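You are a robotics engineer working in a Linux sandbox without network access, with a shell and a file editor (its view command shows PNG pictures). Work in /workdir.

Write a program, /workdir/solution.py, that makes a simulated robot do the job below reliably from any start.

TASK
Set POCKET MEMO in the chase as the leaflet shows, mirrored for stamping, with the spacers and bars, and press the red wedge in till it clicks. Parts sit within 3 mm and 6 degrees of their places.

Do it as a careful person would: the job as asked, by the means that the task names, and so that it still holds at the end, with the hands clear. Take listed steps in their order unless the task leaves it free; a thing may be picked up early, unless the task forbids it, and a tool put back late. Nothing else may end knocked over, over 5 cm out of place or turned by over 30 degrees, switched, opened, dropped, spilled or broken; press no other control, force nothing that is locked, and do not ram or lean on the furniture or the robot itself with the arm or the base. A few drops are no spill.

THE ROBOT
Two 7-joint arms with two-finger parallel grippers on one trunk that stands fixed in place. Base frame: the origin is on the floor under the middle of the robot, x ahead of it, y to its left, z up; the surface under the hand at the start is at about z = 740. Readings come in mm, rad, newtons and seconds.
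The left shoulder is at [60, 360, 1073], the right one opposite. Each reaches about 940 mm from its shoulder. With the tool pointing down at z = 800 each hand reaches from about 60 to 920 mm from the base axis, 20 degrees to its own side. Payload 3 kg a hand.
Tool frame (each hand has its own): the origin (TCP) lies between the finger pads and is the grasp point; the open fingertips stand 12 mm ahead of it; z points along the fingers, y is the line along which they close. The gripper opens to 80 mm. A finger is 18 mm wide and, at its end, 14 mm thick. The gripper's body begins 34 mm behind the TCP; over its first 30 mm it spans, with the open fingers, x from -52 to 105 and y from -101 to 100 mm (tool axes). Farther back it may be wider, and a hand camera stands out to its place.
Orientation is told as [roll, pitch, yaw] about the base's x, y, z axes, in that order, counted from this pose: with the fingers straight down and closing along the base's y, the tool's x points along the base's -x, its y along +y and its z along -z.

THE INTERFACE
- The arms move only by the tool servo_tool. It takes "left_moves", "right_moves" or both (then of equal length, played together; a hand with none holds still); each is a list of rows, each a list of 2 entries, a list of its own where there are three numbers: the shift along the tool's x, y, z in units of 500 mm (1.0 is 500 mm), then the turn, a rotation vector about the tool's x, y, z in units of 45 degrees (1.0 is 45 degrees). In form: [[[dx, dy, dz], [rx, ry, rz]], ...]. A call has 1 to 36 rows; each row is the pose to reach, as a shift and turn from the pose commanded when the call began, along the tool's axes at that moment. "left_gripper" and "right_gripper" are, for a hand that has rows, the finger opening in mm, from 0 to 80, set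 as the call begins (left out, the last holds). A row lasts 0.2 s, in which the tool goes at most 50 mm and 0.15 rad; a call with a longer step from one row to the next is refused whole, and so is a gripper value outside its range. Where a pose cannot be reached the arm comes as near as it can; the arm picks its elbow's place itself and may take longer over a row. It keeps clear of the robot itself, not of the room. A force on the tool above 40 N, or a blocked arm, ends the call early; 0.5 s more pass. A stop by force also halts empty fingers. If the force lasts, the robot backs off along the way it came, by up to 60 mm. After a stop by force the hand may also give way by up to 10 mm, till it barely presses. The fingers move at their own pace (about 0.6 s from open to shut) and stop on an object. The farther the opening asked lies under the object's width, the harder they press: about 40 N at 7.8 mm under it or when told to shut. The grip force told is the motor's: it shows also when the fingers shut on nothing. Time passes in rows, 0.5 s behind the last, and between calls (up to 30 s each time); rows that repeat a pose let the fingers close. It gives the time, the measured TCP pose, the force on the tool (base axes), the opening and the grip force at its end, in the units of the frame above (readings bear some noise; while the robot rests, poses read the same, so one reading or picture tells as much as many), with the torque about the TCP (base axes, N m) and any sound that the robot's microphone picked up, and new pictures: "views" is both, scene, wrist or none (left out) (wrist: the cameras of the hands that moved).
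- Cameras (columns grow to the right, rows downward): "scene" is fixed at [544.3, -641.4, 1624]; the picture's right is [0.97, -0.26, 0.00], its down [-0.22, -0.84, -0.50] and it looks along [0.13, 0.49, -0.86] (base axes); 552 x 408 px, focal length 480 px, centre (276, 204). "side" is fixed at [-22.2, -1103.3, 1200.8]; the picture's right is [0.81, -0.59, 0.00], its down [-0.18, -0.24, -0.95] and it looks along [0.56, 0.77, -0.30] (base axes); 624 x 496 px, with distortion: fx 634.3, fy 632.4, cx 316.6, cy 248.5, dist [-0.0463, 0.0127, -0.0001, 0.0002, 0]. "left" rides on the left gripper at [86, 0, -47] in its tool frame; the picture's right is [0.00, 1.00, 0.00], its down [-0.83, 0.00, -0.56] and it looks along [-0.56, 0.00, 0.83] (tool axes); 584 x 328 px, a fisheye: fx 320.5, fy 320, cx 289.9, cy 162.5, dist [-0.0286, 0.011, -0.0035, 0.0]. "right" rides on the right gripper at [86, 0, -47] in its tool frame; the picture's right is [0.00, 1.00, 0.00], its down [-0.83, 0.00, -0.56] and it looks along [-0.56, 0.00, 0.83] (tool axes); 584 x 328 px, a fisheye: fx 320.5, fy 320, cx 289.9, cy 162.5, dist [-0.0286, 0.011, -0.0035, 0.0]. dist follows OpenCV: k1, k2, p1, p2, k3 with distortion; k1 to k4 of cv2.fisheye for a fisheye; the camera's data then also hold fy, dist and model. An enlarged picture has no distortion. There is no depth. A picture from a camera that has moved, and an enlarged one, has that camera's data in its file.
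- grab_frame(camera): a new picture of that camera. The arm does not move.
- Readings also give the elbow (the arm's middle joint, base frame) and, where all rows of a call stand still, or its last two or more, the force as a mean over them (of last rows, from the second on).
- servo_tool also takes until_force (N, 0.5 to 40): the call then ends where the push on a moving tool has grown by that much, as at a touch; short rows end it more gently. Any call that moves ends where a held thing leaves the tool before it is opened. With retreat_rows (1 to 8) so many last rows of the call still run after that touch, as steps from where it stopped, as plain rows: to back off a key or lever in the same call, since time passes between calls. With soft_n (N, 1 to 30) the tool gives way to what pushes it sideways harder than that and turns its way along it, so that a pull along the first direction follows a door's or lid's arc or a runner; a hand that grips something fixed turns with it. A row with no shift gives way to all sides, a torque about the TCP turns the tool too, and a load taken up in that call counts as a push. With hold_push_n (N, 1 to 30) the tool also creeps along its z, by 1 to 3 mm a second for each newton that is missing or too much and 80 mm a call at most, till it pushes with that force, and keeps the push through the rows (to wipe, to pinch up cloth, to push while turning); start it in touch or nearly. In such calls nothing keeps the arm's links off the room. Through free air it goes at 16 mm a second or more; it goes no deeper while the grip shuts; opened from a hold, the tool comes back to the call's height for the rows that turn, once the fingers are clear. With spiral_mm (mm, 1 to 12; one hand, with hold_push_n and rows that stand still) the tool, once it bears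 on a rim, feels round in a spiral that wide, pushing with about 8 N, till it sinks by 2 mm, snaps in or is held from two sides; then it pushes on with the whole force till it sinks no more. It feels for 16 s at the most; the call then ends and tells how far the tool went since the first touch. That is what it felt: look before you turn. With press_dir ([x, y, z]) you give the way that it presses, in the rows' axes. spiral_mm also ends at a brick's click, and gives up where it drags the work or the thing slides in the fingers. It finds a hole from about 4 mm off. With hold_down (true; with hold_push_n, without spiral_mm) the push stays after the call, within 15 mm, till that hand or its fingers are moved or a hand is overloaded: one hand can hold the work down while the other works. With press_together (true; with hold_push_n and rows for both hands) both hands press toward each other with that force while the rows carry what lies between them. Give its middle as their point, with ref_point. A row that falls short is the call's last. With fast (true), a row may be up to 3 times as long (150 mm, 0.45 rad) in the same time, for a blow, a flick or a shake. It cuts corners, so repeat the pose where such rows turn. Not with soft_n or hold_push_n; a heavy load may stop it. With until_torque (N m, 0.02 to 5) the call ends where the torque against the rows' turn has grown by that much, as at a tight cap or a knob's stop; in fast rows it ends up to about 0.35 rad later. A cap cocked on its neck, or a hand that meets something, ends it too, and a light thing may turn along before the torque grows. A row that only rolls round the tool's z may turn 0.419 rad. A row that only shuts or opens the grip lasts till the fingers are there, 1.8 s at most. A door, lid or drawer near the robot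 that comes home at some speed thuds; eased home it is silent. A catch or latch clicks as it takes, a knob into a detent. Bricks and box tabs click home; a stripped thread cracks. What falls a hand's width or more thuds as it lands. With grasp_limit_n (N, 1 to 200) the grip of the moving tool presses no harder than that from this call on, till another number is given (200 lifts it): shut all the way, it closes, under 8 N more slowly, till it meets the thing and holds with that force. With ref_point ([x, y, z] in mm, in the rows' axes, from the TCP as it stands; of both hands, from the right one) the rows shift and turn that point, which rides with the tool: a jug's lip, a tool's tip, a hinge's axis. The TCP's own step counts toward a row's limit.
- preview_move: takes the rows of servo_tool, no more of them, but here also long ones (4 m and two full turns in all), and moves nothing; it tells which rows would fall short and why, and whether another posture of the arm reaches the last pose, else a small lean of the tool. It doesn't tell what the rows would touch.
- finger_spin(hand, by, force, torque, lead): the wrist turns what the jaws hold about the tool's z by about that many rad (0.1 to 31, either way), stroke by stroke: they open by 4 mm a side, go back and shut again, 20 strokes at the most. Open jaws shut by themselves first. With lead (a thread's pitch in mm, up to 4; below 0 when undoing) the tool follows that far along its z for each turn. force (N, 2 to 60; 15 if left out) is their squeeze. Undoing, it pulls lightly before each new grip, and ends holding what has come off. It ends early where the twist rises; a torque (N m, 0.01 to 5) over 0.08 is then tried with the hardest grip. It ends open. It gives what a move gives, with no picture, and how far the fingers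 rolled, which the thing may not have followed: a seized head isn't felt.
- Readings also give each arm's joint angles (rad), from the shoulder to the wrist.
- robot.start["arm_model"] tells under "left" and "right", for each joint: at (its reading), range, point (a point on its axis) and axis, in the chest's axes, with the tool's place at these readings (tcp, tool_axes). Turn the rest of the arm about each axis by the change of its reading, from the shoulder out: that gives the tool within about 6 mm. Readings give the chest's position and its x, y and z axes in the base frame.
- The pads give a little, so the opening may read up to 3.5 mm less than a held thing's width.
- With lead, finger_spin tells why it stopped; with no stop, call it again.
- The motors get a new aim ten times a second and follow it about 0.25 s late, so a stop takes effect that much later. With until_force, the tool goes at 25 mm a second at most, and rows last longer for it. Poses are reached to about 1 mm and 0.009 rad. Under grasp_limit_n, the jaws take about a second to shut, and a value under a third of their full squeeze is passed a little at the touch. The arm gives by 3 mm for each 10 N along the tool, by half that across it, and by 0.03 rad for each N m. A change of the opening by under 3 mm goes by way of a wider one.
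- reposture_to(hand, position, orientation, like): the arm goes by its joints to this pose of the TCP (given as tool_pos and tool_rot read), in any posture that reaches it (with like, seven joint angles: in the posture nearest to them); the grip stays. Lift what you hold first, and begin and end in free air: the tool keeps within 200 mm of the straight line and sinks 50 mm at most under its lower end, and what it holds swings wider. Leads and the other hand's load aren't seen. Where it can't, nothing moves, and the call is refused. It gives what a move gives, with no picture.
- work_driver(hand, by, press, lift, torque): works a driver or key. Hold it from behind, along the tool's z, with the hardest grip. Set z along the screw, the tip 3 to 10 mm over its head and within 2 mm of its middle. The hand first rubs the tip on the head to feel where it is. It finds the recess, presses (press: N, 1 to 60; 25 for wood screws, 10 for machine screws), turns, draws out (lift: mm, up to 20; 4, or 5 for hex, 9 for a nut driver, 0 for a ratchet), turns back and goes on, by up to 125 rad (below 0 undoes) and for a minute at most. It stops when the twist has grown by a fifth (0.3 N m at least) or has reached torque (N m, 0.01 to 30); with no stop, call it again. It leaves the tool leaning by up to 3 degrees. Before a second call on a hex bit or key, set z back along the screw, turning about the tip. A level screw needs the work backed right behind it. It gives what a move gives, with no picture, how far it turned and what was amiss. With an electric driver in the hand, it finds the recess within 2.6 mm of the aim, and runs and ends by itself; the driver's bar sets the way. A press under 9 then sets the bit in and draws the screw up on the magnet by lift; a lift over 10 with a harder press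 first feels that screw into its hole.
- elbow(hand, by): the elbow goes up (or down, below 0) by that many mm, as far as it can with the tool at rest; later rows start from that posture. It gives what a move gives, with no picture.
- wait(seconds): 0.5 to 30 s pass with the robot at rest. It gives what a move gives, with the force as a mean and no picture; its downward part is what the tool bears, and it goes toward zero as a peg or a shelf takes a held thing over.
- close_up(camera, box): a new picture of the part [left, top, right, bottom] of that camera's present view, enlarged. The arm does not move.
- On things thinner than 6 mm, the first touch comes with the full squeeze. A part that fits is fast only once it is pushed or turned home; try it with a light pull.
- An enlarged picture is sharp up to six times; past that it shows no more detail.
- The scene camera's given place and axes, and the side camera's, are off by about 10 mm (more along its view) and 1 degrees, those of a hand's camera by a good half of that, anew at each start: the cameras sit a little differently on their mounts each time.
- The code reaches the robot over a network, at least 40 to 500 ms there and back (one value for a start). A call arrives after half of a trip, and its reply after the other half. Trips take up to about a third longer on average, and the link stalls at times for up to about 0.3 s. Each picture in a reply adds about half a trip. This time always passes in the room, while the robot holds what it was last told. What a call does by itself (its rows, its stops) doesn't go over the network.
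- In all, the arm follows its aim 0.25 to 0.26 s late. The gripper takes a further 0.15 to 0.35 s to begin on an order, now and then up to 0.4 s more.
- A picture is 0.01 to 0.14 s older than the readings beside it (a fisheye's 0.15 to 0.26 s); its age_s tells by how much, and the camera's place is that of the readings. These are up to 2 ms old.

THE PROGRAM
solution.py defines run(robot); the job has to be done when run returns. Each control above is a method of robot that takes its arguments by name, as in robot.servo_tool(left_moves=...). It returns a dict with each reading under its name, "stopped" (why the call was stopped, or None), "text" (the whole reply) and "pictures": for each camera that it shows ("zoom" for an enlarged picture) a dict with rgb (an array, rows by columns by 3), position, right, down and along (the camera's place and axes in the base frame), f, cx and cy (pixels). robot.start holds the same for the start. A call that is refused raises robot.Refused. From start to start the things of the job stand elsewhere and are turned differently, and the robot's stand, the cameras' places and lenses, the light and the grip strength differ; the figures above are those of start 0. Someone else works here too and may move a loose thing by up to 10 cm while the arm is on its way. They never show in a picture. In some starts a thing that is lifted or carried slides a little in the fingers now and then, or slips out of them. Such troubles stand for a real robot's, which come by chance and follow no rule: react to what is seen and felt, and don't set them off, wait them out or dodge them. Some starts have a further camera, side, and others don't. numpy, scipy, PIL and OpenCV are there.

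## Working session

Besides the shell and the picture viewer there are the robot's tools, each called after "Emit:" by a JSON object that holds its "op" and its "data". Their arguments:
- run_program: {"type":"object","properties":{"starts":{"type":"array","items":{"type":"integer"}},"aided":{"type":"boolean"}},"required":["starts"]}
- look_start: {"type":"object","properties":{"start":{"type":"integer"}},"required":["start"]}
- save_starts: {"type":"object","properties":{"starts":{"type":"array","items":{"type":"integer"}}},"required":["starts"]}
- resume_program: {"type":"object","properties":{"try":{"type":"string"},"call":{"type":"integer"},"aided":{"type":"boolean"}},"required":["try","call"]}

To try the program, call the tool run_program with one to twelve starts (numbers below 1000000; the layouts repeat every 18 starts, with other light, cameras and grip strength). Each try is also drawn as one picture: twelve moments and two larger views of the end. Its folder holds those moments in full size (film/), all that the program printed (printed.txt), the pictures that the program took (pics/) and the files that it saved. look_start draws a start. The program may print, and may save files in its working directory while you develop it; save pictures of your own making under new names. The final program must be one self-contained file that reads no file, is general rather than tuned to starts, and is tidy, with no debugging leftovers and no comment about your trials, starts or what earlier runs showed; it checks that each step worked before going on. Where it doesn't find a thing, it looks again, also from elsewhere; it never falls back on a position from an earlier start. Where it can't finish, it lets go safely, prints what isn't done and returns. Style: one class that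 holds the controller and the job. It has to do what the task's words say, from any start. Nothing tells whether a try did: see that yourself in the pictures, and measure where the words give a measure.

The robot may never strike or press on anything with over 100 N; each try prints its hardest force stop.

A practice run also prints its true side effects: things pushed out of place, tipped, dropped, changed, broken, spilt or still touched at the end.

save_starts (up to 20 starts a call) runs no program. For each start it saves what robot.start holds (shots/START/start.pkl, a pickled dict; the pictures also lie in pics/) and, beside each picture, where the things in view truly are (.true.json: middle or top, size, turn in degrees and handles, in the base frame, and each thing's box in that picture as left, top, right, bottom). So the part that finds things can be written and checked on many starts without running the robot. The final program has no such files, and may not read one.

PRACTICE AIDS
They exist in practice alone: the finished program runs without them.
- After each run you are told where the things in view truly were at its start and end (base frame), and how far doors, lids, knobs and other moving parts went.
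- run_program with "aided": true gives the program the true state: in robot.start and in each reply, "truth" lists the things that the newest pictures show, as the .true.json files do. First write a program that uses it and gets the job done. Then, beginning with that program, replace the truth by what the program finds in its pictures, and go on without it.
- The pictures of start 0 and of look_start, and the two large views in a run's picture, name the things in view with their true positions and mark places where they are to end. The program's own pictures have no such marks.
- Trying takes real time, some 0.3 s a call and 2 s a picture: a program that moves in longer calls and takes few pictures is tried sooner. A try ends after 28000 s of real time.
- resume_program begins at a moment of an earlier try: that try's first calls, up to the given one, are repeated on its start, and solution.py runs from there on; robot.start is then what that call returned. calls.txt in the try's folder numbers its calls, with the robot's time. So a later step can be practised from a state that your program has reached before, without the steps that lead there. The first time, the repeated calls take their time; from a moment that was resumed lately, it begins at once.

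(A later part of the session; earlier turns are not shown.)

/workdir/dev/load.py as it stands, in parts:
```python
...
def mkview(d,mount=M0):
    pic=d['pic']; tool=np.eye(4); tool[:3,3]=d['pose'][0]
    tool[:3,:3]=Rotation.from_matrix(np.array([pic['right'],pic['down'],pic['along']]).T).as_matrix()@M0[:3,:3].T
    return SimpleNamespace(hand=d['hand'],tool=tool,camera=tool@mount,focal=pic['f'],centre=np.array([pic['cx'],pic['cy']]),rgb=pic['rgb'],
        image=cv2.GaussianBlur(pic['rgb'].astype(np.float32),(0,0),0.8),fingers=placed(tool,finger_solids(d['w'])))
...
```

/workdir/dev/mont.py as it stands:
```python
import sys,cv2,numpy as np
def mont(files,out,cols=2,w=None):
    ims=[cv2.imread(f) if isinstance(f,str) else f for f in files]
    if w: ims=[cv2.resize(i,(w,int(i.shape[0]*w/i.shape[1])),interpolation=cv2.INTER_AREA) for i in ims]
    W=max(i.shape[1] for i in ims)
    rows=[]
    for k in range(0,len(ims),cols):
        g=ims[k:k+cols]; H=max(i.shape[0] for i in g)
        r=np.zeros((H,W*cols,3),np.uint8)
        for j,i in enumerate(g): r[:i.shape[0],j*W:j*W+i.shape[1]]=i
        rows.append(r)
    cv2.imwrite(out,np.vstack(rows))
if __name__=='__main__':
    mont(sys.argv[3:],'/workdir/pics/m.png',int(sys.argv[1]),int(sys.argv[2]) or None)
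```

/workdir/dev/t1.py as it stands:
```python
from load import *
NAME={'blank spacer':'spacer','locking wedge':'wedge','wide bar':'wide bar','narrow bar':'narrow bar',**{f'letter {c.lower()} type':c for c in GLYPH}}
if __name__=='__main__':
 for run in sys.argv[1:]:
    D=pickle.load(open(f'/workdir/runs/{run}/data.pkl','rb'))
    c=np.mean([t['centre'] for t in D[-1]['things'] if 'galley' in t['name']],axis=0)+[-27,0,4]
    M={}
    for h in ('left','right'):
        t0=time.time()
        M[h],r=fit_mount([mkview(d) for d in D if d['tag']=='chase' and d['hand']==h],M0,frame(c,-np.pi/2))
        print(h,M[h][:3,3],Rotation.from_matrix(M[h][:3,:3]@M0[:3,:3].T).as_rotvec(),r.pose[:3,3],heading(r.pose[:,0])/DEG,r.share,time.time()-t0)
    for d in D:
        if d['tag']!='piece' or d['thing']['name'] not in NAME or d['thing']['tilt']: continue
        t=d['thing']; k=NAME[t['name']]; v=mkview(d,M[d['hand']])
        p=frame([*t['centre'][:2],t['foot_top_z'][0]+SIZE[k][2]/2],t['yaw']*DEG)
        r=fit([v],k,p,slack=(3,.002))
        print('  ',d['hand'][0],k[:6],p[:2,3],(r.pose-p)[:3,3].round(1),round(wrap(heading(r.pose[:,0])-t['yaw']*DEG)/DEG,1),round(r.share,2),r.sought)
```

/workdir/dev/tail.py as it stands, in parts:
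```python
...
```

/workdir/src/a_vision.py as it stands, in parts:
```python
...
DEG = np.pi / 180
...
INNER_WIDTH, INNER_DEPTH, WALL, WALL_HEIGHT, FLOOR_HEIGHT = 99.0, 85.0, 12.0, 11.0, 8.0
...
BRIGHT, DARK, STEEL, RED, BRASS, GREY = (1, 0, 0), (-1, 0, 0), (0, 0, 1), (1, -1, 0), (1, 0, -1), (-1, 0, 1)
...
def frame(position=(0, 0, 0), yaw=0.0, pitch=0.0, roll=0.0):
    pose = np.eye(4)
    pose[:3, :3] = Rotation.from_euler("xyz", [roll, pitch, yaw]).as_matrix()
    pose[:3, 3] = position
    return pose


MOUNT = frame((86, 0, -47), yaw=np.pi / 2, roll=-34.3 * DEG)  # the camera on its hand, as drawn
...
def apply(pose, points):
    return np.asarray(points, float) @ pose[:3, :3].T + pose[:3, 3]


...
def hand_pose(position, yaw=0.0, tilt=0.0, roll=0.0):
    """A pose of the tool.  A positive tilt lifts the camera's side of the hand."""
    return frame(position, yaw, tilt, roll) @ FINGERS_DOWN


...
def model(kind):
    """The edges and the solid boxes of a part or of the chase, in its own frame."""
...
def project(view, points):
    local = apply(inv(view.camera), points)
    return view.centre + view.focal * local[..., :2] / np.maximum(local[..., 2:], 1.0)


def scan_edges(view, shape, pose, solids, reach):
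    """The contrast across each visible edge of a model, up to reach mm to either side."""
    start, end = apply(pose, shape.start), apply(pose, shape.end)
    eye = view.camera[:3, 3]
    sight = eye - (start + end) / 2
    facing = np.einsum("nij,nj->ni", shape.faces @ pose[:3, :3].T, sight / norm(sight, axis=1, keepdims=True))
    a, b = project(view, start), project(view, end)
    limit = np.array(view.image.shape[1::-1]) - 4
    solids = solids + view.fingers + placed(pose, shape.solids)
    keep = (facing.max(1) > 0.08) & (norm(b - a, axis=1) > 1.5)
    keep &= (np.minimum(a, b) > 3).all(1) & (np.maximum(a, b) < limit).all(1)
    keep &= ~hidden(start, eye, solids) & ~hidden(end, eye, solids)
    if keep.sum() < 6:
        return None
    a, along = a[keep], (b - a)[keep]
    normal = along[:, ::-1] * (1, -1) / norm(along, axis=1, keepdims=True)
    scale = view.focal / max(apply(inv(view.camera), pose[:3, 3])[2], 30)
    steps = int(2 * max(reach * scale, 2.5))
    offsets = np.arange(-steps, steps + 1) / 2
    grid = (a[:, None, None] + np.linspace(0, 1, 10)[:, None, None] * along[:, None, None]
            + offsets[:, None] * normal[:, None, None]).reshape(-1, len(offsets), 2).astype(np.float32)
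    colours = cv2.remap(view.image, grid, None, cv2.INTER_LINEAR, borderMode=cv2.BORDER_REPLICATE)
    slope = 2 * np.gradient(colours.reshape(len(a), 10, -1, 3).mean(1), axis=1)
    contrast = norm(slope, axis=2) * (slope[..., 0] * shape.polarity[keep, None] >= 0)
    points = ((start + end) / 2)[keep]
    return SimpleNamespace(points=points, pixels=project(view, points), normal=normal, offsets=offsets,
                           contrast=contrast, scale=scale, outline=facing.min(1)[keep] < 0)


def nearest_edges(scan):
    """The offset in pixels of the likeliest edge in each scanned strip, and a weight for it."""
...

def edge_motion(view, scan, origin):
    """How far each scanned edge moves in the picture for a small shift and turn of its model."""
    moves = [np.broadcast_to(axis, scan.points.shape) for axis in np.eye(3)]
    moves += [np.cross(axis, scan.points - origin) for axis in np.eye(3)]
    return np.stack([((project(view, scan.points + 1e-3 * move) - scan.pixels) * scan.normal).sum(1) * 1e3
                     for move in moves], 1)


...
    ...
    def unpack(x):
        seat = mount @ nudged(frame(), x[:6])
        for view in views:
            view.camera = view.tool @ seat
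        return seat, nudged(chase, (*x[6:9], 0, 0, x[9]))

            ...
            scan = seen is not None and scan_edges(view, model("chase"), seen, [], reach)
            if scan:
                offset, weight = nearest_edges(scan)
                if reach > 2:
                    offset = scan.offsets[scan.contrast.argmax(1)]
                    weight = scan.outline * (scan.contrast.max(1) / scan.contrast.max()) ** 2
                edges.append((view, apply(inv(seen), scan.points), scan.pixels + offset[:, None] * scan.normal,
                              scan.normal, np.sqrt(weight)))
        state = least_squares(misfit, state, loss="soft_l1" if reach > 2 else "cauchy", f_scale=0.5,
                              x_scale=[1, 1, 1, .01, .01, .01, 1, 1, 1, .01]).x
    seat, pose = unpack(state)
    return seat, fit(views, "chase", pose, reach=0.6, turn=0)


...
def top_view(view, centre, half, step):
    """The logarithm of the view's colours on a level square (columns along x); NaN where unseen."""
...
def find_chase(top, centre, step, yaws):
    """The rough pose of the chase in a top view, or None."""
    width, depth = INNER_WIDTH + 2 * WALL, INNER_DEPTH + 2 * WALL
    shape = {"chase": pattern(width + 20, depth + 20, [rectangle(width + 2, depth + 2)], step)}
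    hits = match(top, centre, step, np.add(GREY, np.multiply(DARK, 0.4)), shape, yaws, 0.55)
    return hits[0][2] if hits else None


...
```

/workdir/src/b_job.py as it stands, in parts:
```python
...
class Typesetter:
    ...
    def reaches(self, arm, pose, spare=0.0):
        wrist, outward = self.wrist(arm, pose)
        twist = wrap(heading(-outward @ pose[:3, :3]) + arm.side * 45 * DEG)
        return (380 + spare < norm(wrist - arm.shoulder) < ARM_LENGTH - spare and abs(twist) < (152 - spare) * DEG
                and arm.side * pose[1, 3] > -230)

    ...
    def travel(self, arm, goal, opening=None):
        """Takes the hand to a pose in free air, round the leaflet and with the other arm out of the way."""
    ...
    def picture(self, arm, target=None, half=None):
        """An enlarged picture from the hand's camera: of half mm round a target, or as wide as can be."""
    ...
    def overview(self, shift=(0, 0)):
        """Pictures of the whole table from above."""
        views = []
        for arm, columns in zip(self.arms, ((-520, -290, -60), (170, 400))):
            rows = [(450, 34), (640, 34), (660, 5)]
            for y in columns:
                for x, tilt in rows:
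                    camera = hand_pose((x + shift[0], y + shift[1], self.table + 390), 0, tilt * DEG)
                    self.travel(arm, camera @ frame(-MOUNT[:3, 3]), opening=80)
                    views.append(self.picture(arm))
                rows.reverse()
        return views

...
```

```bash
                                       spot=None)
        return None

    def direct_grasp(self, part, pose, slot, solids):
        """The best grasp with which the part can go straight to its slot, or None."""
        grasps = [self.grasp(arm, part, like, grip, solids)
                  for arm, grip, like in product(self.arms, setting_grips(slot), likenesses(part.kind, pose))
                  if like[2, 2] > 0.95 and self.reaches(arm, self.chase @ slot.pose @ grip, 3)]
        return min(filter(None, grasps), key=lambda grasp: grasp.cost, default=None)

    def free_spots(self, part):
        """Clear places on the table between the arms."""
        grid = np.array(list(product(np.arange(-230, 120, 20), np.arange(-400, 401, 20), [0]))) + (
            self.chase[0, 3], 0, self.table + 5)
        room = clearance(grid, self.fixtures() + self.loose_solids(part)) - max(SIZE[part.kind]) / 2
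        merit = np.minimum(room, 45) - 0.08 * norm(grid[:, :2] - (520, 0), axis=1)
        hits = [(merit[i], None, frame(grid[i])) for i in np.argsort(-merit)[:150]
                if room[i] > 15 and self.support(grid[i]) == self.table]
        return [pose[:2, 3] for _, _, pose in distinct(hits, 70)[:6]]

    def shifting_grasp(self, part, slot, solids):
        """A grasp, with a free spot where it can leave the part more upright or easier to take."""
        size, grasps = np.array(SIZE[part.kind]), []
        across = [axis for axis in (0, 1) if abs(part.pose[2, axis]) < 0.5 and size[axis] < 60]
        depth = min(14, extent(part.kind, part.pose)[2] - 3)
        for arm, axis, way, tilt, shallow in product(self.arms, across, (-1, 1), np.arange(-28, 57, 7) * DEG, (0, 4)):
            lowest = TIP * np.cos(tilt) + PAD_HALF_WIDTH * abs(np.sin(tilt))
            rise = extent(part.kind, part.pose)[2] / 2 - depth + shallow + lowest
            tool = hand_pose(part.pose[:3, 3], heading(way * part.pose[:, axis]) - np.pi / 2, tilt)
            tool = nudged(tool, rise * UP - 6 * tool[:3, 2] * (1, 1, 0))
            grasp = self.grasp(arm, part, part.pose, inv(part.pose) @ tool, solids)
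            if grasp:
                grasp.cost += 15 * abs(tilt) + 2 * shallow
                grasps.append(grasp)
        spots = self.free_spots(part)
        for grasp in sorted(grasps, key=lambda grasp: grasp.cost):
            for rest, lean in self.ways_down(part, grasp):
                for spot, yaw in product(spots, sorted(np.arange(-180, 180, 30) * DEG, key=abs)):
                    standing = frame((*spot, self.table + extent(part.kind, rest)[2] / 2), yaw) @ rest
                    leaning = frame((*spot, self.table + extent(part.kind, lean)[2] / 2), yaw) @ lean
                    down = self.grasp(grasp.arm, part, nudged(leaning, UP), grasp.grip, solids)
                    if down and (rest[2, 2] < 0.5 or self.direct_grasp(part, standing, slot, solids)):
                        grasp.spot = SimpleNamespace(leaning=leaning, standing=standing, opening=down.opening)
                        return grasp
        return None

    def ways_down(self, part, grasp):
        """How a part can be set down, rolled toward upright: pairs of how it rests and how it is let go."""
        tool = part.pose @ grasp.grip
        tilt = self.angles(grasp.arm, tool)[1]
        before = likenesses(part.kind, part.pose)[0][2, 2]
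        for roll in (0,) if before > 0.7 else (-np.pi / 2, np.pi / 2):
            turned = nudged(part.pose, np.r_[-part.pose[:3, 3], roll * tool[:3, 1]])
            upward = turned[:3, abs(turned[2, :3]).argmax()]
            turned = nudged(turned, np.r_[0, 0, 0, np.cross(upward * np.sign(upward[2]), UP)])
            rest = likenesses(part.kind, turned)[0]
            missing = np.clip(tilt + roll, -28 * DEG, 56 * DEG) - (tilt + roll)
            if rest[2, 2] > min(before + 0.5, 0.9) and abs(missing) < 21 * DEG:
                yield rest, nudged(turned, np.r_[0, 0, 0, missing * tool[:3, 1]])

    # ------------------------------------------------------------ taking and leaving parts

    def take(self, part, grasp):
        arm, pose = grasp.arm, grasp.pose
        self.travel(arm, self.lifted(pose @ grasp.grip), grasp.opening)
        view = self.picture(arm, pose[:3, 3], max(SIZE[part.kind]) / 2 + 16)
        found = fit([view], part.kind, pose, self.fixtures() + self.loose_solids(part), 3, slack=(0.05, 0.001))
        if found.share < (0.55 if part.kind in GLYPH else 0.35):
            raise LookupError(f"the {part.kind} has moved")
        tool = found.pose @ grasp.grip
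        self.move(arm, nudged(tool, 16 * UP), step=12, settle=2)
        if not self.move(arm, tool, step=3, until_force=6, settle=2):
            raise LookupError(f"something is in the way of the fingers at the {part.kind}")
        self.move(arm, opening=0, step=1, settle=6)
        self.parts = [other for other in self.parts if other is not part]
        arm.held = SimpleNamespace(kind=part.kind, pose=inv(self.tool(arm)) @ found.pose, width=grasp.width,
                                   origin=found.pose)
        self.check_grip(arm)

    def check_grip(self, arm):
        if not -4 < self.reading(arm, "gripper_width") - arm.held.width < 1.5:
            raise LookupError(f"the {arm.held.kind} is not in the fingers as it should be")

    def view_held(self, arm):
        """Measures how the part sits between the fingers."""
        held = arm.held
        self.check_grip(arm)
        pinched = held.pose[:3, abs(held.pose[1, :3]).argmax()]
        squared = nudged(held.pose, np.r_[0, -held.pose[1, 3], 0, np.cross(pinched * np.sign(pinched[1]), (0, 1, 0))])
        tool = self.tool(arm)
        view = self.picture(arm, (tool @ squared)[:3, 3], max(SIZE[held.kind]) / 2 + 15)
        found = fit([view], held.kind, view.tool @ squared, reach=3, turn=10 * DEG,
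                    axes=view.tool[:3, [2, 0, 1]], slack=(0.3, 0.004))
        if found.share < 0.45:
            raise LookupError(f"the {held.kind} has slid in the fingers")
        held.pose = inv(view.tool) @ found.pose

    def put_down(self, arm, leaning, standing, opening):
        held = arm.held
        tool = leaning @ inv(held.pose)
        self.travel(arm, self.lifted(tool))
        self.check_grip(arm)
        self.move(arm, nudged(tool, 10 * UP), step=10)
        self.move(arm, nudged(tool, -1.5 * UP), step=1.2, until_force=3)
        self.move(arm, opening=opening, step=1, settle=5)
        arm.held = None
        self.parts.append(SimpleNamespace(kind=held.kind, pose=standing, score=1.1))
        self.move(arm, self.lifted(arm.aim), step=10)

    # ------------------------------------------------------------ setting

    def guide(self, arm, slot, *offsets, **options):
        """Moves the held part through poses given relative to its slot."""
        return self.move(arm, *(self.chase @ slot.pose @ offset @ inv(arm.held.pose) for offset in offsets), **options)

    def ease(self, arm, slot, *offsets):
        """Guides the held part along a way that ought to be free."""
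        if not self.guide(arm, slot, *offsets, step=2.5, until_force=4):
            raise LookupError(f"the {slot.kind} met something on its way into the chase")

    def tip_height(self, arm, slot):
        """How high over the floor the fingertips would be with the held part in its slot."""
        return apply(slot.pose @ inv(arm.held.pose), finger_points(arm.held.width))[:, 2].min()

    def release(self, arm, gap=2.6):
        self.move(arm, opening=arm.held.width + gap, step=1, settle=5)
        arm.held = None
        self.move(arm, nudged(arm.aim, 14 * UP), step=4)

    def set_sort(self, arm, slot):
        """Slides a type or spacer into its corner; the last of a line follows the left wall into its gap."""
        z = max(1.3, slot.behind + 1.3 - self.tip_height(arm, slot))
        x, y = (0.5, -23.7) if slot.last else (-3.5, -3.5)
        self.guide(arm, slot, frame((x, y, 27)), step=12, settle=2)
        self.ease(arm, slot, frame((x, y, z)))
        if slot.last:
            self.guide(arm, slot, frame((-1.7, y, z)), step=1, settle=1)
            self.ease(arm, slot, frame((-1.7, -18, z)), frame((-0.5, -12, z)), frame((-0.5, -2, z)))
            self.guide(arm, slot, frame((-0.5, 1, z)), frame((-0.5, 1, z)), frame((-0.5, -0.4, z)), step=1)
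        else:
            self.guide(arm, slot, *[frame((1, 1, z))] * 4, frame((0, -0.4, z)), step=1)
        self.release(arm)

    def tilt_in(self, arm, slot, y, z):
        """Dips one end of a bar, leans it on its wall and lowers the other end past the opposite wall."""
        way = np.sign(arm.held.pose[0, 0])
        length, _, height = SIZE[slot.kind]

        def at(x, low, high):
            corner = np.array([way * length / 2, 0, -height / 2])
            return frame(corner + (way * x, y, low), pitch=way * np.arcsin((high - low) / length)) @ frame(-corner)

        self.guide(arm, slot, at(-3.5, 27, 36), step=12, settle=2)
        self.ease(arm, slot, at(-3.5, 5, 14.5))
        self.guide(arm, slot, at(0.8, 5, 14.5), step=1, settle=2)
        self.ease(arm, slot, at(1, 5, 9), at(0, 1.5, z))
        return at(0, 1.5, z)

    def set_wide_bar(self, arm, slot):
        """Lays the bar in the open part of the chase, then pushes it up to the first line."""
        self.tilt_in(arm, slot, -20, 1.5)
        self.release(arm, gap=4)
        behind = -SIZE[slot.kind][1] / 2 - PAD_HALF_WIDTH

        def pushing(y):
            return self.chase @ slot.pose @ hand_pose((0, behind + y, TIP - 3.5), np.pi / 2)

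        self.travel(arm, self.lifted(pushing(-24.5)), opening=40)
        self.refit_chase(arm)
        if not self.move(arm, pushing(-24.5), step=4, until_force=5):
            raise LookupError("there is no room for the fingers behind the wide bar")
        self.move(arm, pushing(-3), step=3, until_force=6)
        self.move(arm, *[pushing(1)] * 3, pushing(-3), step=1)

    def set_narrow_bar(self, arm, slot):
        z = SIZE["spacer"][2] + 0.8 - self.tip_height(arm, slot)
        inside = self.tilt_in(arm, slot, -4, z)
        self.guide(arm, slot, *[nudged(inside, (0, 5, 0))] * 3, nudged(inside, (0, 3.7, 0)), step=1)
        self.release(arm)

    def set_wedge(self, arm, slot):
        """Leans the wedge on the narrow bar just over the wall, and lowers it along the bar."""
        z = max(1.5, slot.behind + 1.3 - self.tip_height(arm, slot))
        self.guide(arm, slot, frame((0, -5, 27)), step=12, settle=2)
        self.ease(arm, slot, frame((0, -5, 12.4)))
        self.guide(arm, slot, frame((0, 1, 12.4)), step=1, settle=2)
        self.ease(arm, slot, frame((0, 0.6, 8)))
        self.guide(arm, slot, frame((0, -0.4, z)), step=1.5, until_force=4)
        self.release(arm, gap=6)

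    def check_slot(self, arm, slot):
        """Looks whether the part sits in its slot, and notes how."""
        place = self.chase @ slot.pose
        view = self.picture(arm, place[:3, 3], max(SIZE[slot.kind]) / 2 + 16)
        solids = placed(self.chase, model("chase").solids) + self.forme(but=slot)
        found = fit([view], slot.kind, place, solids, reach=3, turn=6 * DEG, slack=(0.1, 0.002))
        offset = inv(place) @ found.pose
        good = found.share > 0.45 and norm(offset[:2, 3]) < 2.6 and abs(heading(offset[:, 0])) < 5 * DEG
        slot.filled = inv(self.chase) @ found.pose if good else None
        return good

    def set_part(self, grasp, slot):
        arm = grasp.arm
        self.travel(arm, self.lifted(self.chase @ slot.pose @ grasp.grip, CARRY_HEIGHT + 8))
        self.view_held(arm)
        self.refit_chase(arm)
        setter = {"wide bar": self.set_wide_bar, "narrow bar": self.set_narrow_bar, "wedge": self.set_wedge}
        setter.get(slot.kind, self.set_sort)(arm, slot)
        self.parts.append(SimpleNamespace(kind=slot.kind, pose=self.chase @ slot.pose, score=1.1))
        self.travel(arm, self.viewpoint(arm, self.chase[:3, 3], 175, self.angles(arm, arm.aim)[0], 14 * DEG), 80)
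        part = self.parts.pop()
        self.refit_chase(arm)
        if not self.check_slot(arm, slot):
            self.parts.append(part)
            raise LookupError(f"the {slot.kind} does not sit in its place")

    def bring(self, slot):
        """One carry of a part: into its slot, or to a spot from where it can be set."""
        part = self.locate(slot.kind)
        solids = self.solids(but=part)
        grasp = self.direct_grasp(part, part.pose, slot, solids) or self.shifting_grasp(part, slot, solids)
        if not grasp:
            raise LookupError(f"the {slot.kind} cannot be gripped where it lies")
        self.take(part, grasp)
        if grasp.spot:
            self.put_down(grasp.arm, **vars(grasp.spot))
        else:
            self.set_part(grasp, slot)

    def press_wedge(self, attempt):
        slot = self.slots[-1]
        top = self.chase @ slot.filled @ hand_pose((0, 0, SIZE["wedge"][2] / 2 + TIP), np.pi / 2)
        arm = min((arm for arm in self.arms if self.reaches(arm, top)), key=lambda arm: arm.resting)
        self.travel(arm, self.lifted(top), opening=0)
        self.move(arm, nudged(top, 12 * UP), step=12, settle=2)
        self.move(arm, nudged(top, -15 * UP), step=0.8, until_force=22 + 6 * attempt)
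        self.clicked = "click" in self.now["text"]
        self.move(arm, self.lifted(arm.aim), step=10)

    def recover(self):
        """Lifts the hands clear, and lays what they still hold on a free spot."""
        for arm in self.arms:
            held = arm.held
            if held and self.reading(arm, "gripper_width") < 5:
                arm.held = None
                self.parts.append(SimpleNamespace(kind=held.kind, pose=frame((*arm.aim[:2, 3], self.table)), score=1.1))
            if not arm.resting:
                self.move(arm, self.lifted(arm.aim), step=8, settle=1)
            if arm.held:
                self.put_down(arm, held.origin, held.origin, held.width + 8)

    def persist(self, step, done, tries):
        """Repeats a step, clearing up after each setback, until it is done."""
        for attempt in range(tries):
            try:
                if attempt:
                    self.recover()
                step(attempt)
            except (LookupError, self.robot.Refused) as setback:
                print(f"Trying again: {setback}.")
            if done():
                return
        raise RuntimeError("a step failed again and again")

    def work(self):
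        try:
            self.persist(self.get_bearings, lambda: self.parts, 3)
            for slot in self.slots:
                self.persist(lambda _: self.bring(slot), lambda: slot.filled is not None, 10)
            self.persist(self.press_wedge, lambda: self.clicked, 3)
            print("POCKET MEMO is set, and the wedge has clicked.")
        except RuntimeError as problem:
            missing = [slot.kind for slot in self.slots if slot.filled is None]
            print(f"Not done, as {problem}. Not set: {', '.join(missing) or 'nothing'}. The wedge is not locked.")
        for arm in self.arms:
            if not arm.resting:
                self.park(arm)


def run(robot):
    Typesetter(robot).work()
E
python3 - <<'E'
s=open('/workdir/src/a_vision.py').read()
s=s.replace('''def fit_mount(views, mount, chase):
    """Finds how a camera sits on its hand, and where the chase lies, from several views of it."""''','''def fit_mount(views, mount, chase, floor=None):
    """Finds how a camera sits on its hand, and where the chase lies, from several views of it.

    With the felt height of the chase's floor, it refines an earlier result.
    """''')
s=s.replace('''x[3:6] / 0.02, x[8:9] / 3])''','''x[3:6] / 0.02, [height]])''')
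s=s.replace('''        return np.concatenate(errors''','''        height = x[8] / 3 if floor is None else (pose[2, 3] - floor) * 4
        return np.concatenate(errors''')
s=s.replace('''    state = np.zeros(10)
    for stage, reach in enumerate((10, 8, 5, 3, 1.5, 0.7, 0.7, 0.7)):''','''    state = np.zeros(10)
    if floor is not None:
        state[8] = floor - chase[2, 3]
        state[:3] = -state[8] * mount[2, :3]
    for reach in (10, 8, 5, 3, 1.5, 0.7, 0.7, 0.7) if floor is None else (1.5, 0.7, 0.7):''')
s=s.replace("            if stage == 0:","            if reach == 10:")
open('/workdir/src/a_vision.py','w').write(s)
E
cat > dev/tail.py <<'E'


# ================= DEV TAIL
import pickle, time, sys, os
np.set_printoptions(suppress=True, linewidth=200)
_NAME={'blank spacer':'spacer','locking wedge':'wedge','wide bar':'wide bar','narrow bar':'narrow bar',**{f'letter {c.lower()} type':c for c in GLYPH}}
_LOG=open('log.txt','w'); _S=SimpleNamespace(n=0,truth=[],job=None,k=0)
def log(*a): _LOG.write(' '.join(str(x) for x in a)+'\n'); _LOG.flush()
_print=print
def print(*a): _print(*a); log('!!',*a)
def _p(pose):
    r,p,y=Rotation.from_matrix(pose[:3,:3]).as_euler('xyz')/DEG
    return f'({pose[0,3]:.1f} {pose[1,3]:.1f} {pose[2,3]:.1f} y{y:.1f} p{p:.1f} r{r:.1f})'
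class _Robot:
    def __init__(s,r): s.r=r; s.start=r.start; s.Refused=r.Refused
    def __getattr__(s,name):
        def f(**kw):
            _S.n+=1
            out=getattr(s.r,name)(**kw)
            if out.get('pictures'): _S.truth=out.get('truth') or []
            return out
        return f
_fit=fit
def fit(views,kind,pose,solids=(),*a,**kw):
    r=_fit(views,kind,pose,solids,*a,**kw); who=sys._getframe(1).f_code.co_name
    if who in ('detect',): return r
    T=[t for t in _S.truth if _NAME.get(t['name'])==kind or kind=='chase' and 'chase' in t['name']]
    t=min(T,key=lambda t:norm(r.pose[:3,3]-t['centre']),default=None)
    d=(r.pose-pose)[:3,3].round(1)
    log(f'   fit[{_S.n}] {who} {kind} {_p(r.pose)} d{d} share {r.share:.2f}/{r.sought}',f"true {t['centre'][:2]} z{t['foot_top_z']} y{t['yaw']} t{t['tilt']}" if t else '')
    if who!='fit_mount':
        vs=[SimpleNamespace(**{**vars(v),'arm':None,'image':None}) for v in views]
        pickle.dump((vs,kind,pose,list(solids),a,kw,r),open(f'fit{_S.n:04d}.pkl','wb'))
    return r
class Dev(Typesetter):
    def move(s,arm,*goals,**kw):
        goal=goals[-1] if goals else arm.aim
        ok=super().move(arm,*goals,**kw); n=s.now
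        extra=[l[:150] for l in n['text'].split('\n') if not l.startswith(('left_','right_','chest','time')) and 'joints allow' not in l]
        fr=[sys._getframe(i).f_code.co_name for i in (1,2,3)]; who=next(f for f in fr if f not in('guide','travel','ease'))
        e=s.tool(arm)[:3,3]-goal[:3,3]
        log(f"[{_S.n}] t{n['time']:.0f} {arm.name[0]} {who} {_p(goal@FINGERS_DOWN)} e{e.round(1)} F{n[arm.name+'_ft_force']} w{n[arm.name+'_gripper_width']}",'' if ok else 'STOP',*extra)
        return ok
    def picture(s,*a,**k):
        v=super().picture(*a,**k); v.n=_S.n; return v
    def calibrate(s,arm):
        super().calibrate(arm); log('CAL',arm.name,arm.mount[:3,3].round(1),_p(s.chase))
    def take_stock(s,views):
        super().take_stock(views)
        log('STOCK',' '.join(f'{p.kind}:{p.score:.2f}@{p.pose[0,3]:.0f},{p.pose[1,3]:.0f}' for p in s.parts if p.score>.3))
        log('FIX',[_p(g) for g in s.galleys],s.leaflet is not None and _p(s.leaflet))
    def snapshot(s):
        pickle.dump({k:v for k,v in vars(s).items() if k not in('robot','now')},open(f'state{_S.n:04d}.pkl','wb'))
    def bring(s,slot):
        s.snapshot(); log(f'=== BRING {slot.kind} at call {_S.n}')
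        if STOP_AT is not None and slot is s.slots[STOP_AT]: raise RuntimeError('dev stop')
        _S.k+=1
        if _S.k>MAX_BRINGS: raise RuntimeError('dev limit')
        super().bring(slot)
    def press_wedge(s,a):
        s.snapshot(); log(f'=== PRESS at call {_S.n}'); super().press_wedge(a)
    def check_slot(s,arm,slot):
        ok=super().check_slot(arm,slot); log('   SLOT',slot.kind,ok and _p(inv(slot.pose)@slot.filled)); return ok
    def get_bearings(s,a):
        if not s.parts: super().get_bearings(a)
def run(robot):
    job=Dev(_Robot(robot))
    if RESUME:
        vars(job).update(pickle.loads(bytes.fromhex(RESUME[1]))); _S.n=RESUME[0]
    job.work()
E
cat > build.py <<'E'
import sys,argparse
p=argparse.ArgumentParser(); p.add_argument('--final',action='store_true'); p.add_argument('--stop',type=int); p.add_argument('--max',type=int,default=60); p.add_argument('--resume',nargs=2)
a=p.parse_args()
s=open('/workdir/src/a_vision.py').read()+open('/workdir/src/b_job.py').read()
if not a.final:
    r=None
    if a.resume: r=(int(a.resume[1]),open(f'/workdir/runs/{a.resume[0]}/state{int(a.resume[1]):04d}.pkl','rb').read().hex())
    s+=open('/workdir/dev/tail.py').read()+f'STOP_AT={a.stop}\nMAX_BRINGS={a.max}\nRESUME={r!r}\n'
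compile(s,'solution.py','exec'); open('/workdir/solution.py','w').write(s)
E
python3 build.py --max 8 && python3 -c "
import sys; sys.path.insert(0,'src'); sys.path.insert(0,'dev')
from load import *
print(MOUNT-M0)"; cd dev; python3 t1.py 007_start12 007_start7 007_start13 008_start20 008_start29 | grep -v '^ '
```

```text
[[ 0.  0. -0.  0.]
 [ 0.  0.  0.  0.]
 [-0. -0. -0.  0.]
 [ 0.  0.  0.  0.]]
left [ 85.07   -3.805 -48.55 ] [ 0.007 -0.007  0.003] [569.774 -29.953 747.224] -90.153373161454 0.888671875 0.32883739471435547
right [ 92.693 -12.255 -58.785] [-0.019  0.042 -0.012] [578.93  -38.694 747.766] -89.57371732717856 0.359375 0.45932817459106445
left [ 91.233 -42.683 -85.846] [-0.161 -0.004  0.032] [559.987 -30.872 788.923] -95.09792285808643 0.4 0.38846659660339355
right [ 81.441   2.914 -45.859] [ 0.009 -0.002 -0.024] [569.801 -29.747 747.368] -89.54377175641707 0.884765625 0.3117811679840088
left [ 81.253  -1.104 -47.614] [-0.005 -0.002 -0.006] [570.236 -79.846 747.334] -90.17972297385842 0.904296875 0.27925658226013184
right [ 88.357  -2.361 -56.767] [-0.011 -0.012  0.008] [570.187 -79.911 747.571] -90.37131773514513 0.94140625 0.2748587131500244
left [ 87.042  -0.975 -46.949] [-0.005 -0.007 -0.008] [619.89   20.287 747.725] -89.99633589374118 0.8981481481481481 0.3495056629180908
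right [ 80.462  12.107 -64.122] [ 0.053 -0.002  0.017] [616.018  17.182 767.669] -90.0195329567208 0.5265151515151515 0.36808228492736816
left [ 85.384  -1.246 -44.732] [ 0.014 -0.005  0.002] [569.963  70.085 747.851] -89.98197988059225 0.8759259259259259 0.33923888206481934
right [ 88.483   2.473 -53.413] [-0.011 -0.003 -0.007] [569.953  70.132 748.084] -89.98150757792389 0.8814814814814815 0.36298274993896484
```

```bash
cd /workdir/dev && cat > t2.py <<'E'
from load import *
ims=[]
for run,h in (('007_start7','left'),('007_start12','right'),('008_start20','right')):
    D=pickle.load(open(f'/workdir/runs/{run}/data.pkl','rb'))
    c=np.mean([t['centre'] for t in D[-1]['things'] if 'galley' in t['name']],axis=0)+[-27,0,4]
    for v in [mkview(d) for d in D if d['tag']=='chase' and d['hand']==h]:
        p=find_chase(top_view(v,c,130,2),c,2,[-np.pi/2]); im=v.rgb[:,:,::-1].copy()
        if p is not None:
            s=scan_edges(v,model('chase'),p,[],10)
            for q,n,o,ol in zip(s.pixels,s.normal,s.offsets[s.contrast.argmax(1)],s.outline):
                if ol: cv2.line(im,tuple(q.astype(int)),tuple((q+n*o).astype(int)),(0,0,255),2); cv2.circle(im,tuple(q.astype(int)),3,(0,255,0),-1)
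        ims.append(im)
mont(ims,'/workdir/pics/m.png',5,300)
E
python3 t2.py
```

```text
(no output)
```

View /workdir/pics/m.png

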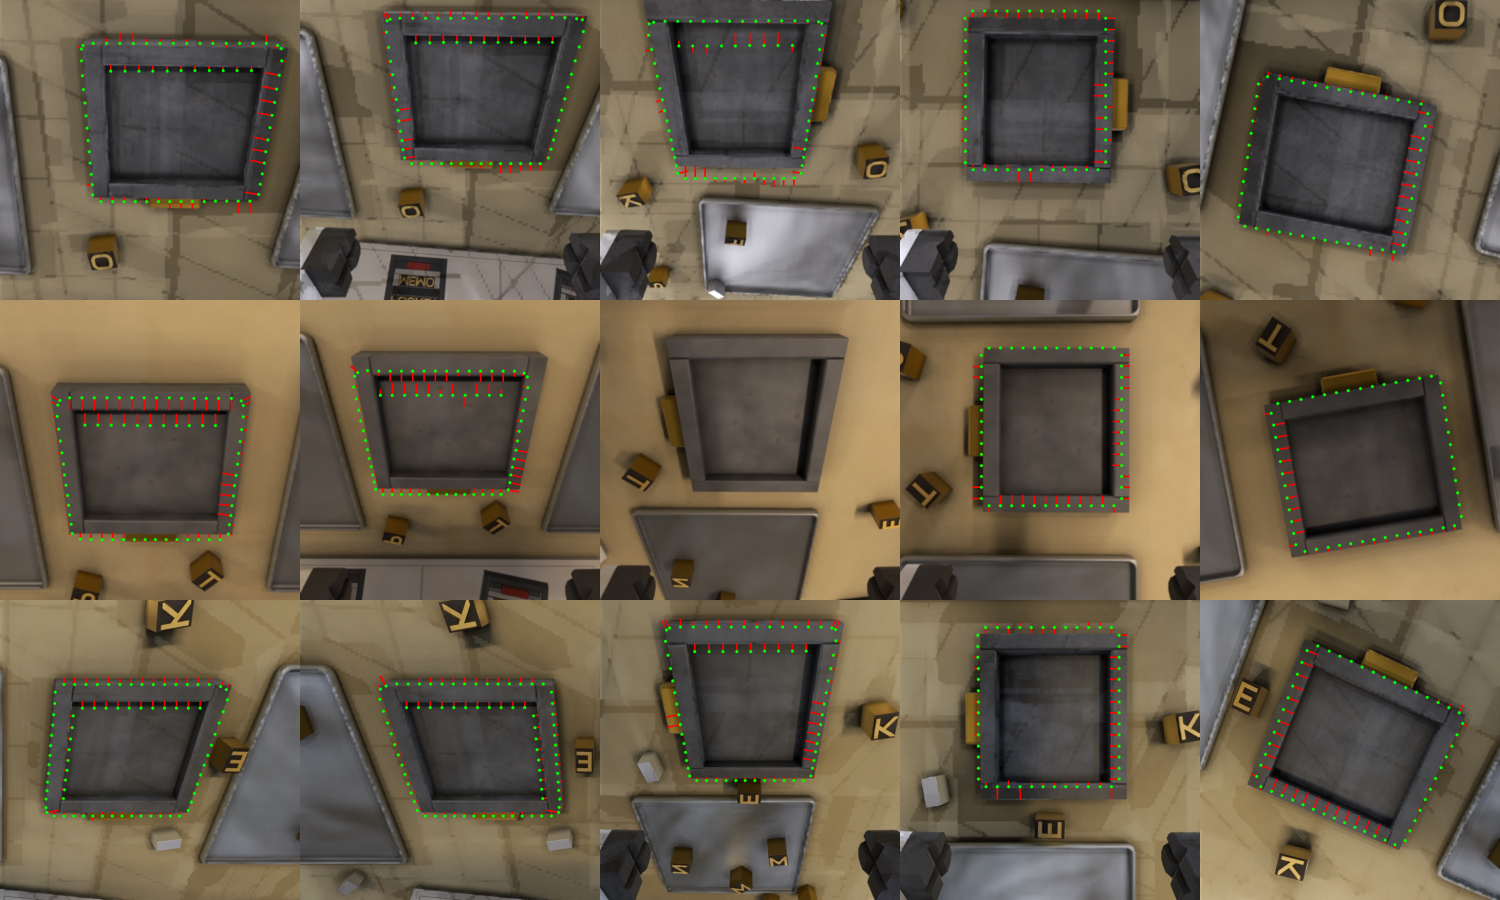

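```bash
cd /workdir && python3 - <<'E'
s=open('src/a_vision.py').read()
s=s.replace('''    slope = 2 * np.gradient(colours.reshape(len(a), 10, -1, 3).mean(1), axis=1)
''','''    colours = colours.reshape(len(a), 10, -1, 3).mean(1)
    slope = 2 * np.gradient(colours, axis=1)
''')
s=s.replace('''                           contrast=contrast, scale=scale,''','''                           colours=colours, contrast=contrast, scale=scale,''')
s=s.replace('''def edge_motion(''','''def chase_outline(view, scan, pose):
    """Like nearest_edges, but coarse: where the table's colour gives way to the chase's grey."""
    inward = np.sign(((project(view, pose[:3, 3]) - scan.pixels) * scan.normal).sum(1))
    rise = ndimage.gaussian_filter1d(np.log(scan.colours + 12) @ GREY, 3, order=1) * inward[:, None]
    outer = (abs(apply(inv(pose), scan.points)[:, :2]) > (INNER_WIDTH / 2 + 5, INNER_DEPTH / 2 + 5)).any(1)
    return scan.offsets[rise.argmax(1)], 1.0 * (scan.outline & outer)


def edge_motion(''')
old=s[s.index('    for reach in (10, 8, 5'):s.index('        state = least_squares')]
s=s.replace(old,'''    for reach in (25, 15, 8, 4, 1.5, 0.7, 0.7, 0.7) if floor is None else (1.5, 0.7, 0.7):
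        pose = unpack(state)[1]
        edges = []
        for view in views:
            scan = scan_edges(view, model("chase"), pose, [], reach)
            if scan:
                offset, weight = chase_outline(view, scan, pose) if reach > 2 else nearest_edges(scan)
                edges.append((view, apply(inv(pose), scan.points), scan.pixels + offset[:, None] * scan.normal,
                              scan.normal, np.sqrt(weight)))
''')
s=s.replace('''loss="soft_l1" if reach > 2 else "cauchy"''','''loss="soft_l1" if reach > 10 else "cauchy"''').replace("f_scale=0.5,","f_scale=max(0.5, reach / 5),")
open('src/a_vision.py','w').write(s)
E
cd dev; python3 t1.py 007_start12 007_start7 007_start13 008_start20 008_start29 | grep -v '^ '; cd ..; python3 build.py --max 8
```

```text
left [ 85.057  -3.803 -48.55 ] [ 0.007 -0.007  0.003] [569.777 -29.954 747.218] -90.14211042305166 0.890625 0.31031131744384766
right [ 87.414  -3.706 -36.295] [ 0.006  0.004 -0.   ] [569.705 -30.138 747.239] -90.0080975560886 0.87890625 0.27898192405700684
left [ 80.419  -3.725 -44.021] [ 0.011 -0.012  0.001] [570.006 -29.535 747.655] -90.85780680598126 0.8862660944206009 0.31339216232299805
right [ 81.443   2.908 -45.859] [ 0.009 -0.002 -0.024] [569.799 -29.744 747.371] -89.53996081304524 0.888671875 0.2877819538116455
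left [ 81.254  -1.106 -47.616] [-0.005 -0.002 -0.006] [570.236 -79.846 747.335] -90.1794982129258 0.904296875 0.28114819526672363
right [ 88.359  -2.36  -56.766] [-0.011 -0.012  0.008] [570.186 -79.91  747.573] -90.37426671713294 0.943359375 0.252108097076416
left [ 87.105  -0.978 -46.965] [-0.005 -0.007 -0.008] [619.888  20.29  747.763] -89.99453673338287 0.8981481481481481 0.3373298645019531
right [ 77.724  -1.453 -43.471] [ 0.004 -0.007  0.004] [619.885  20.363 747.737] -90.04864097474473 0.8574074074074074 0.2780888080596924
left [ 85.389  -1.248 -44.722] [ 0.014 -0.005  0.003] [569.964  70.086 747.852] -89.98520942569665 0.8740740740740741 0.282177209854126
right [ 88.475   2.473 -53.421] [-0.011 -0.003 -0.007] [569.952  70.132 748.081] -89.98569884936407 0.8777777777777778 0.25875139236450195
```

Emit:
{"op": "run_program", "data": {"starts": [20], "aided": true}}

```text
start 20: the program ran to its end; ended at 73 s after 49 calls; force stops 0; side effects: none; picture: runs/011_start20/film.png
truly, at the start (base frame, mm): letter p type middle [578.0, -374.0, 752.0], turned 1.0 degrees; letter o type middle [401.0, -190.0, 752.0], turned -48.0 degrees; letter c type middle [539.0, 314.0, 752.0], turned -42.0 degrees; letter k type middle [521.0, 28.0, 752.0], turned 9.0 degrees; letter e type middle [589.0, 336.0, 752.0], turned 54.0 degrees; letter t type middle [459.0, -244.0, 752.0], turned 85.0 degrees; blank spacer middle [771.0, -147.0, 748.0], turned -144.0 degrees; letter m type middle [634.0, 260.0, 756.0], turned -140.0 degrees; letter e type middle [623.0, 103.0, 752.0], turned 89.0 degrees; letter m type middle [590.0, 198.0, 756.0], turned -171.0 degrees; letter o type middle [626.0, -364.0, 752.0], turned -171.0 degrees; blank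 spacer middle [713.0, 77.0, 748.0], turned 10.0 degrees; wide bar middle [548.0, 393.0, 747.0], turned -25.0 degrees; narrow bar middle [842.0, -208.0, 747.0], turned -131.0 degrees; locking wedge middle [711.0, -401.0, 748.0], turned 79.0 degrees; type galley middle [650.0, 215.0, 744.0], turned -90.0 degrees
truly, at the end (base frame, mm): letter p type middle [578.0, -374.0, 752.0], turned 1.0 degrees; letter o type middle [401.0, -190.0, 752.0], turned -48.0 degrees; letter c type middle [539.0, 314.0, 752.0], turned -42.0 degrees; letter k type middle [521.0, 28.0, 752.0], turned 9.0 degrees; letter e type middle [589.0, 336.0, 752.0], turned 54.0 degrees; letter t type middle [459.0, -244.0, 752.0], turned 85.0 degrees; blank spacer middle [771.0, -147.0, 748.0], turned -144.0 degrees; letter m type middle [634.0, 260.0, 756.0], turned -140.0 degrees; letter e type middle [623.0, 103.0, 752.0], turned 89.0 degrees; letter m type middle [590.0, 198.0, 756.0], turned -171.0 degrees; letter o type middle [626.0, -364.0, 752.0], turned -171.0 degrees; blank spacer middle [713.0, 77.0, 748.0], turned 10.0 degrees; wide bar middle [548.0, 393.0, 747.0], turned -25.0 degrees; narrow bar middle [842.0, -208.0, 747.0], turned -131.0 degrees; locking wedge middle [711.0, -401.0, 748.0], turned 79.0 degrees
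Trying again: the right hand was stopped on its way.
Trying again: the right hand was stopped on its way.
Trying again: the right hand was stopped on its way.
Not done, as a step failed again and again. Not set: P, O, C, K, E, T, wide bar, spacer, M, E, M, O, spacer, narrow bar, wedge. The wedge is not locked.
```

```bash
cd /workdir; cut -c1-230 runs/011_start20/log.txt | sed -n '16,100p'
```

```text
[26] t38 r overview (665.0 -265.0 1042.9 y0.0 p34.0 r0.0) e[ 0.4 -1.1  0.9] F[-0.2, 0.0, 0.1] w80.0 
[28] t41 r overview (475.0 -265.0 1042.9 y0.0 p34.0 r0.0) e[0.7 0.2 1.7] F[0.2, -0.6, 0.5] w80.0 
[30] t44 r overview (475.0 -35.0 1042.9 y0.0 p34.0 r0.0) e[-0.1 -0.6 -0.5] F[-0.3, 0.7, -0.8] w80.0 
[32] t46 r overview (665.0 -35.0 1042.9 y0.0 p34.0 r0.0) e[-19.5  -0.7  -3.1] F[0.6, 0.2, -0.5] w80.0 STOP right hand out of reach, approached as far as the arm can: row 6 (row 6: the arm is stretched; short by 20.0 mm and 0.0 rad
!! Trying again: the right hand was stopped on its way.
[33] t47 r recover (645.5 -35.7 1039.8 y-0.1 p33.7 r-0.2) e[ 0.  -0.1  0.1] F[-0.3, -0.4, -0.5] w80.0 
[34] t52 r overview (455.0 -470.0 1042.9 y0.0 p34.0 r0.0) e[ 1.3  0.3 -0.6] F[-0.4, -0.2, -1.2] w80.0 
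[36] t54 r overview (645.0 -470.0 1042.9 y0.0 p34.0 r0.0) e[-2.9  1.8  2.7] F[0.5, 0.1, -0.9] w80.0 
[38] t56 r overview (701.6 -470.0 1075.7 y0.0 p5.0 r0.0) e[-0.7 -2.1  0.9] F[0.9, -0.5, -0.1] w80.0 
[40] t59 r overview (701.6 -240.0 1075.7 y0.0 p5.0 r0.0) e[-0.7  1.3  0.9] F[0.1, -1.1, -0.1] w80.0 
[42] t61 r overview (645.0 -240.0 1042.9 y0.0 p34.0 r0.0) e[-0.8  0.   0.2] F[-0.3, 0.8, -0.5] w80.0 
[44] t64 r overview (455.0 -240.0 1042.9 y0.0 p34.0 r0.0) e[ 1.  -4.2  0.6] F[0.0, 0.1, 0.1] w80.0 
[46] t66 r overview (455.0 -10.0 1042.9 y0.0 p34.0 r0.0) e[-1.2  0.   2.3] F[0.3, 0.3, 0.2] w80.0 
[48] t69 r overview (645.0 -10.0 1042.9 y0.0 p34.0 r0.0) e[-12.2   0.1  -0.6] F[0.2, -0.2, -0.1] w80.0 STOP right hand out of reach, approached as far as the arm can: row 6 (row 6: the arm is stretched; short by 12.0 mm and 0.0 ra
!! Trying again: the right hand was stopped on its way.
!! Not done, as a step failed again and again. Not set: P, O, C, K, E, T, wide bar, spacer, M, E, M, O, spacer, narrow bar, wedge. The wedge is not locked.
[49] t73 r park (380.0 -390.0 1080.0 y0.0 p0.0 r0.0) e[ 3.7 -0.8  0.5] F[0.3, 0.0, 0.2] w80.0 
```

```bash
cd /workdir && cat > ed.py <<'E'
def sub(f,old,new,n=1):
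    p='/workdir/'+{'a':'src/a_vision.py','b':'src/b_job.py','t':'dev/tail.py'}[f]; s=open(p).read()
    assert s.count(old)==n,(s.count(old),old); open(p,'w').write(s.replace(old,new))
def between(f,a,b,new):
    p='/workdir/'+{'a':'src/a_vision.py','b':'src/b_job.py','t':'dev/tail.py'}[f]; s=open(p).read()
    assert s.count(a)==1,(s.count(a),a); i=s.index(a); j=s.index(b,i+1); open(p,'w').write(s[:i]+new+s[j:])
E
python3 - <<'E'
from ed import *
sub('b',"rows = [(450, 34), (640, 34), (660, 5)]","rows = [(450, 34), (590, 24), (660, 5)]")
between('b',"                    camera = hand_pose((x + shift","                    views.append(self.picture(arm))","""                    camera = (x + shift[0], y + shift[1], self.table + 390)
                    pose = hand_pose(camera, 0, tilt * DEG) @ frame(-MOUNT[:3, 3])
                    while pose[0, 3] > 450 and not self.reaches(arm, pose, 5):
                        pose[0, 3] -= 10
                    self.travel(arm, pose, opening=80)
""")
E
python3 build.py --max 8
```

```text
(no output)
```

Emit:
{"op": "run_program", "data": {"starts": [20], "aided": true}}

```text
start 20: the program ran to its end; ended at 431 s after 233 calls; force stops 0; side effects: none; picture: runs/012_start20/film.png
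truly, at the start (base frame, mm): letter p type middle [578.0, -374.0, 752.0], turned 1.0 degrees; letter o type middle [401.0, -190.0, 752.0], turned -48.0 degrees; letter c type middle [539.0, 314.0, 752.0], turned -42.0 degrees; letter k type middle [521.0, 28.0, 752.0], turned 9.0 degrees; letter e type middle [589.0, 336.0, 752.0], turned 54.0 degrees; letter t type middle [459.0, -244.0, 752.0], turned 85.0 degrees; blank spacer middle [771.0, -147.0, 748.0], turned -144.0 degrees; letter m type middle [634.0, 260.0, 756.0], turned -140.0 degrees; letter e type middle [623.0, 103.0, 752.0], turned 89.0 degrees; letter m type middle [590.0, 198.0, 756.0], turned -171.0 degrees; letter o type middle [626.0, -364.0, 752.0], turned -171.0 degrees; blank spacer middle [713.0, 77.0, 748.0], turned 10.0 degrees; wide bar middle [548.0, 393.0, 747.0], turned -25.0 degrees; narrow bar middle [842.0, -208.0, 747.0], turned -131.0 degrees; locking wedge middle [711.0, -401.0, 748.0], turned 79.0 degrees; type galley middle [650.0, 215.0, 744.0], turned -90.0 degrees
truly, at the end (base frame, mm): letter p type middle [650.0, -22.0, 760.0], turned -90.0 degrees; letter o type middle [401.0, -190.0, 752.0], turned -48.0 degrees; letter c type middle [652.0, 13.0, 760.0], turned -90.0 degrees; letter k type middle [652.0, 30.0, 760.0], turned -90.0 degrees; letter e type middle [652.0, 46.0, 760.0], turned -90.0 degrees; letter t type middle [651.0, 61.0, 760.0], turned -90.0 degrees; blank spacer middle [771.0, -147.0, 748.0], turned -144.0 degrees; letter m type middle [634.0, 260.0, 756.0], turned -140.0 degrees; letter e type middle [623.0, 103.0, 752.0], turned 89.0 degrees; letter m type middle [590.0, 198.0, 756.0], turned -171.0 degrees; letter o type middle [652.0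, -5.0, 760.0], turned 90.0 degrees; blank spacer middle [713.0, 77.0, 748.0], turned 10.0 degrees; wide bar middle [613.0, 21.0, 755.0], turned -90.0 degrees; narrow bar middle [842.0, -208.0, 747.0], turned -131.0 degrees; locking wedge middle [711.0, -401.0, 748.0], turned 79.0 degrees
Trying again: the chase is not where it was.
Not done, as dev limit. Not set: wide bar, spacer, M, E, M, O, spacer, narrow bar, wedge. The wedge is not locked.
```

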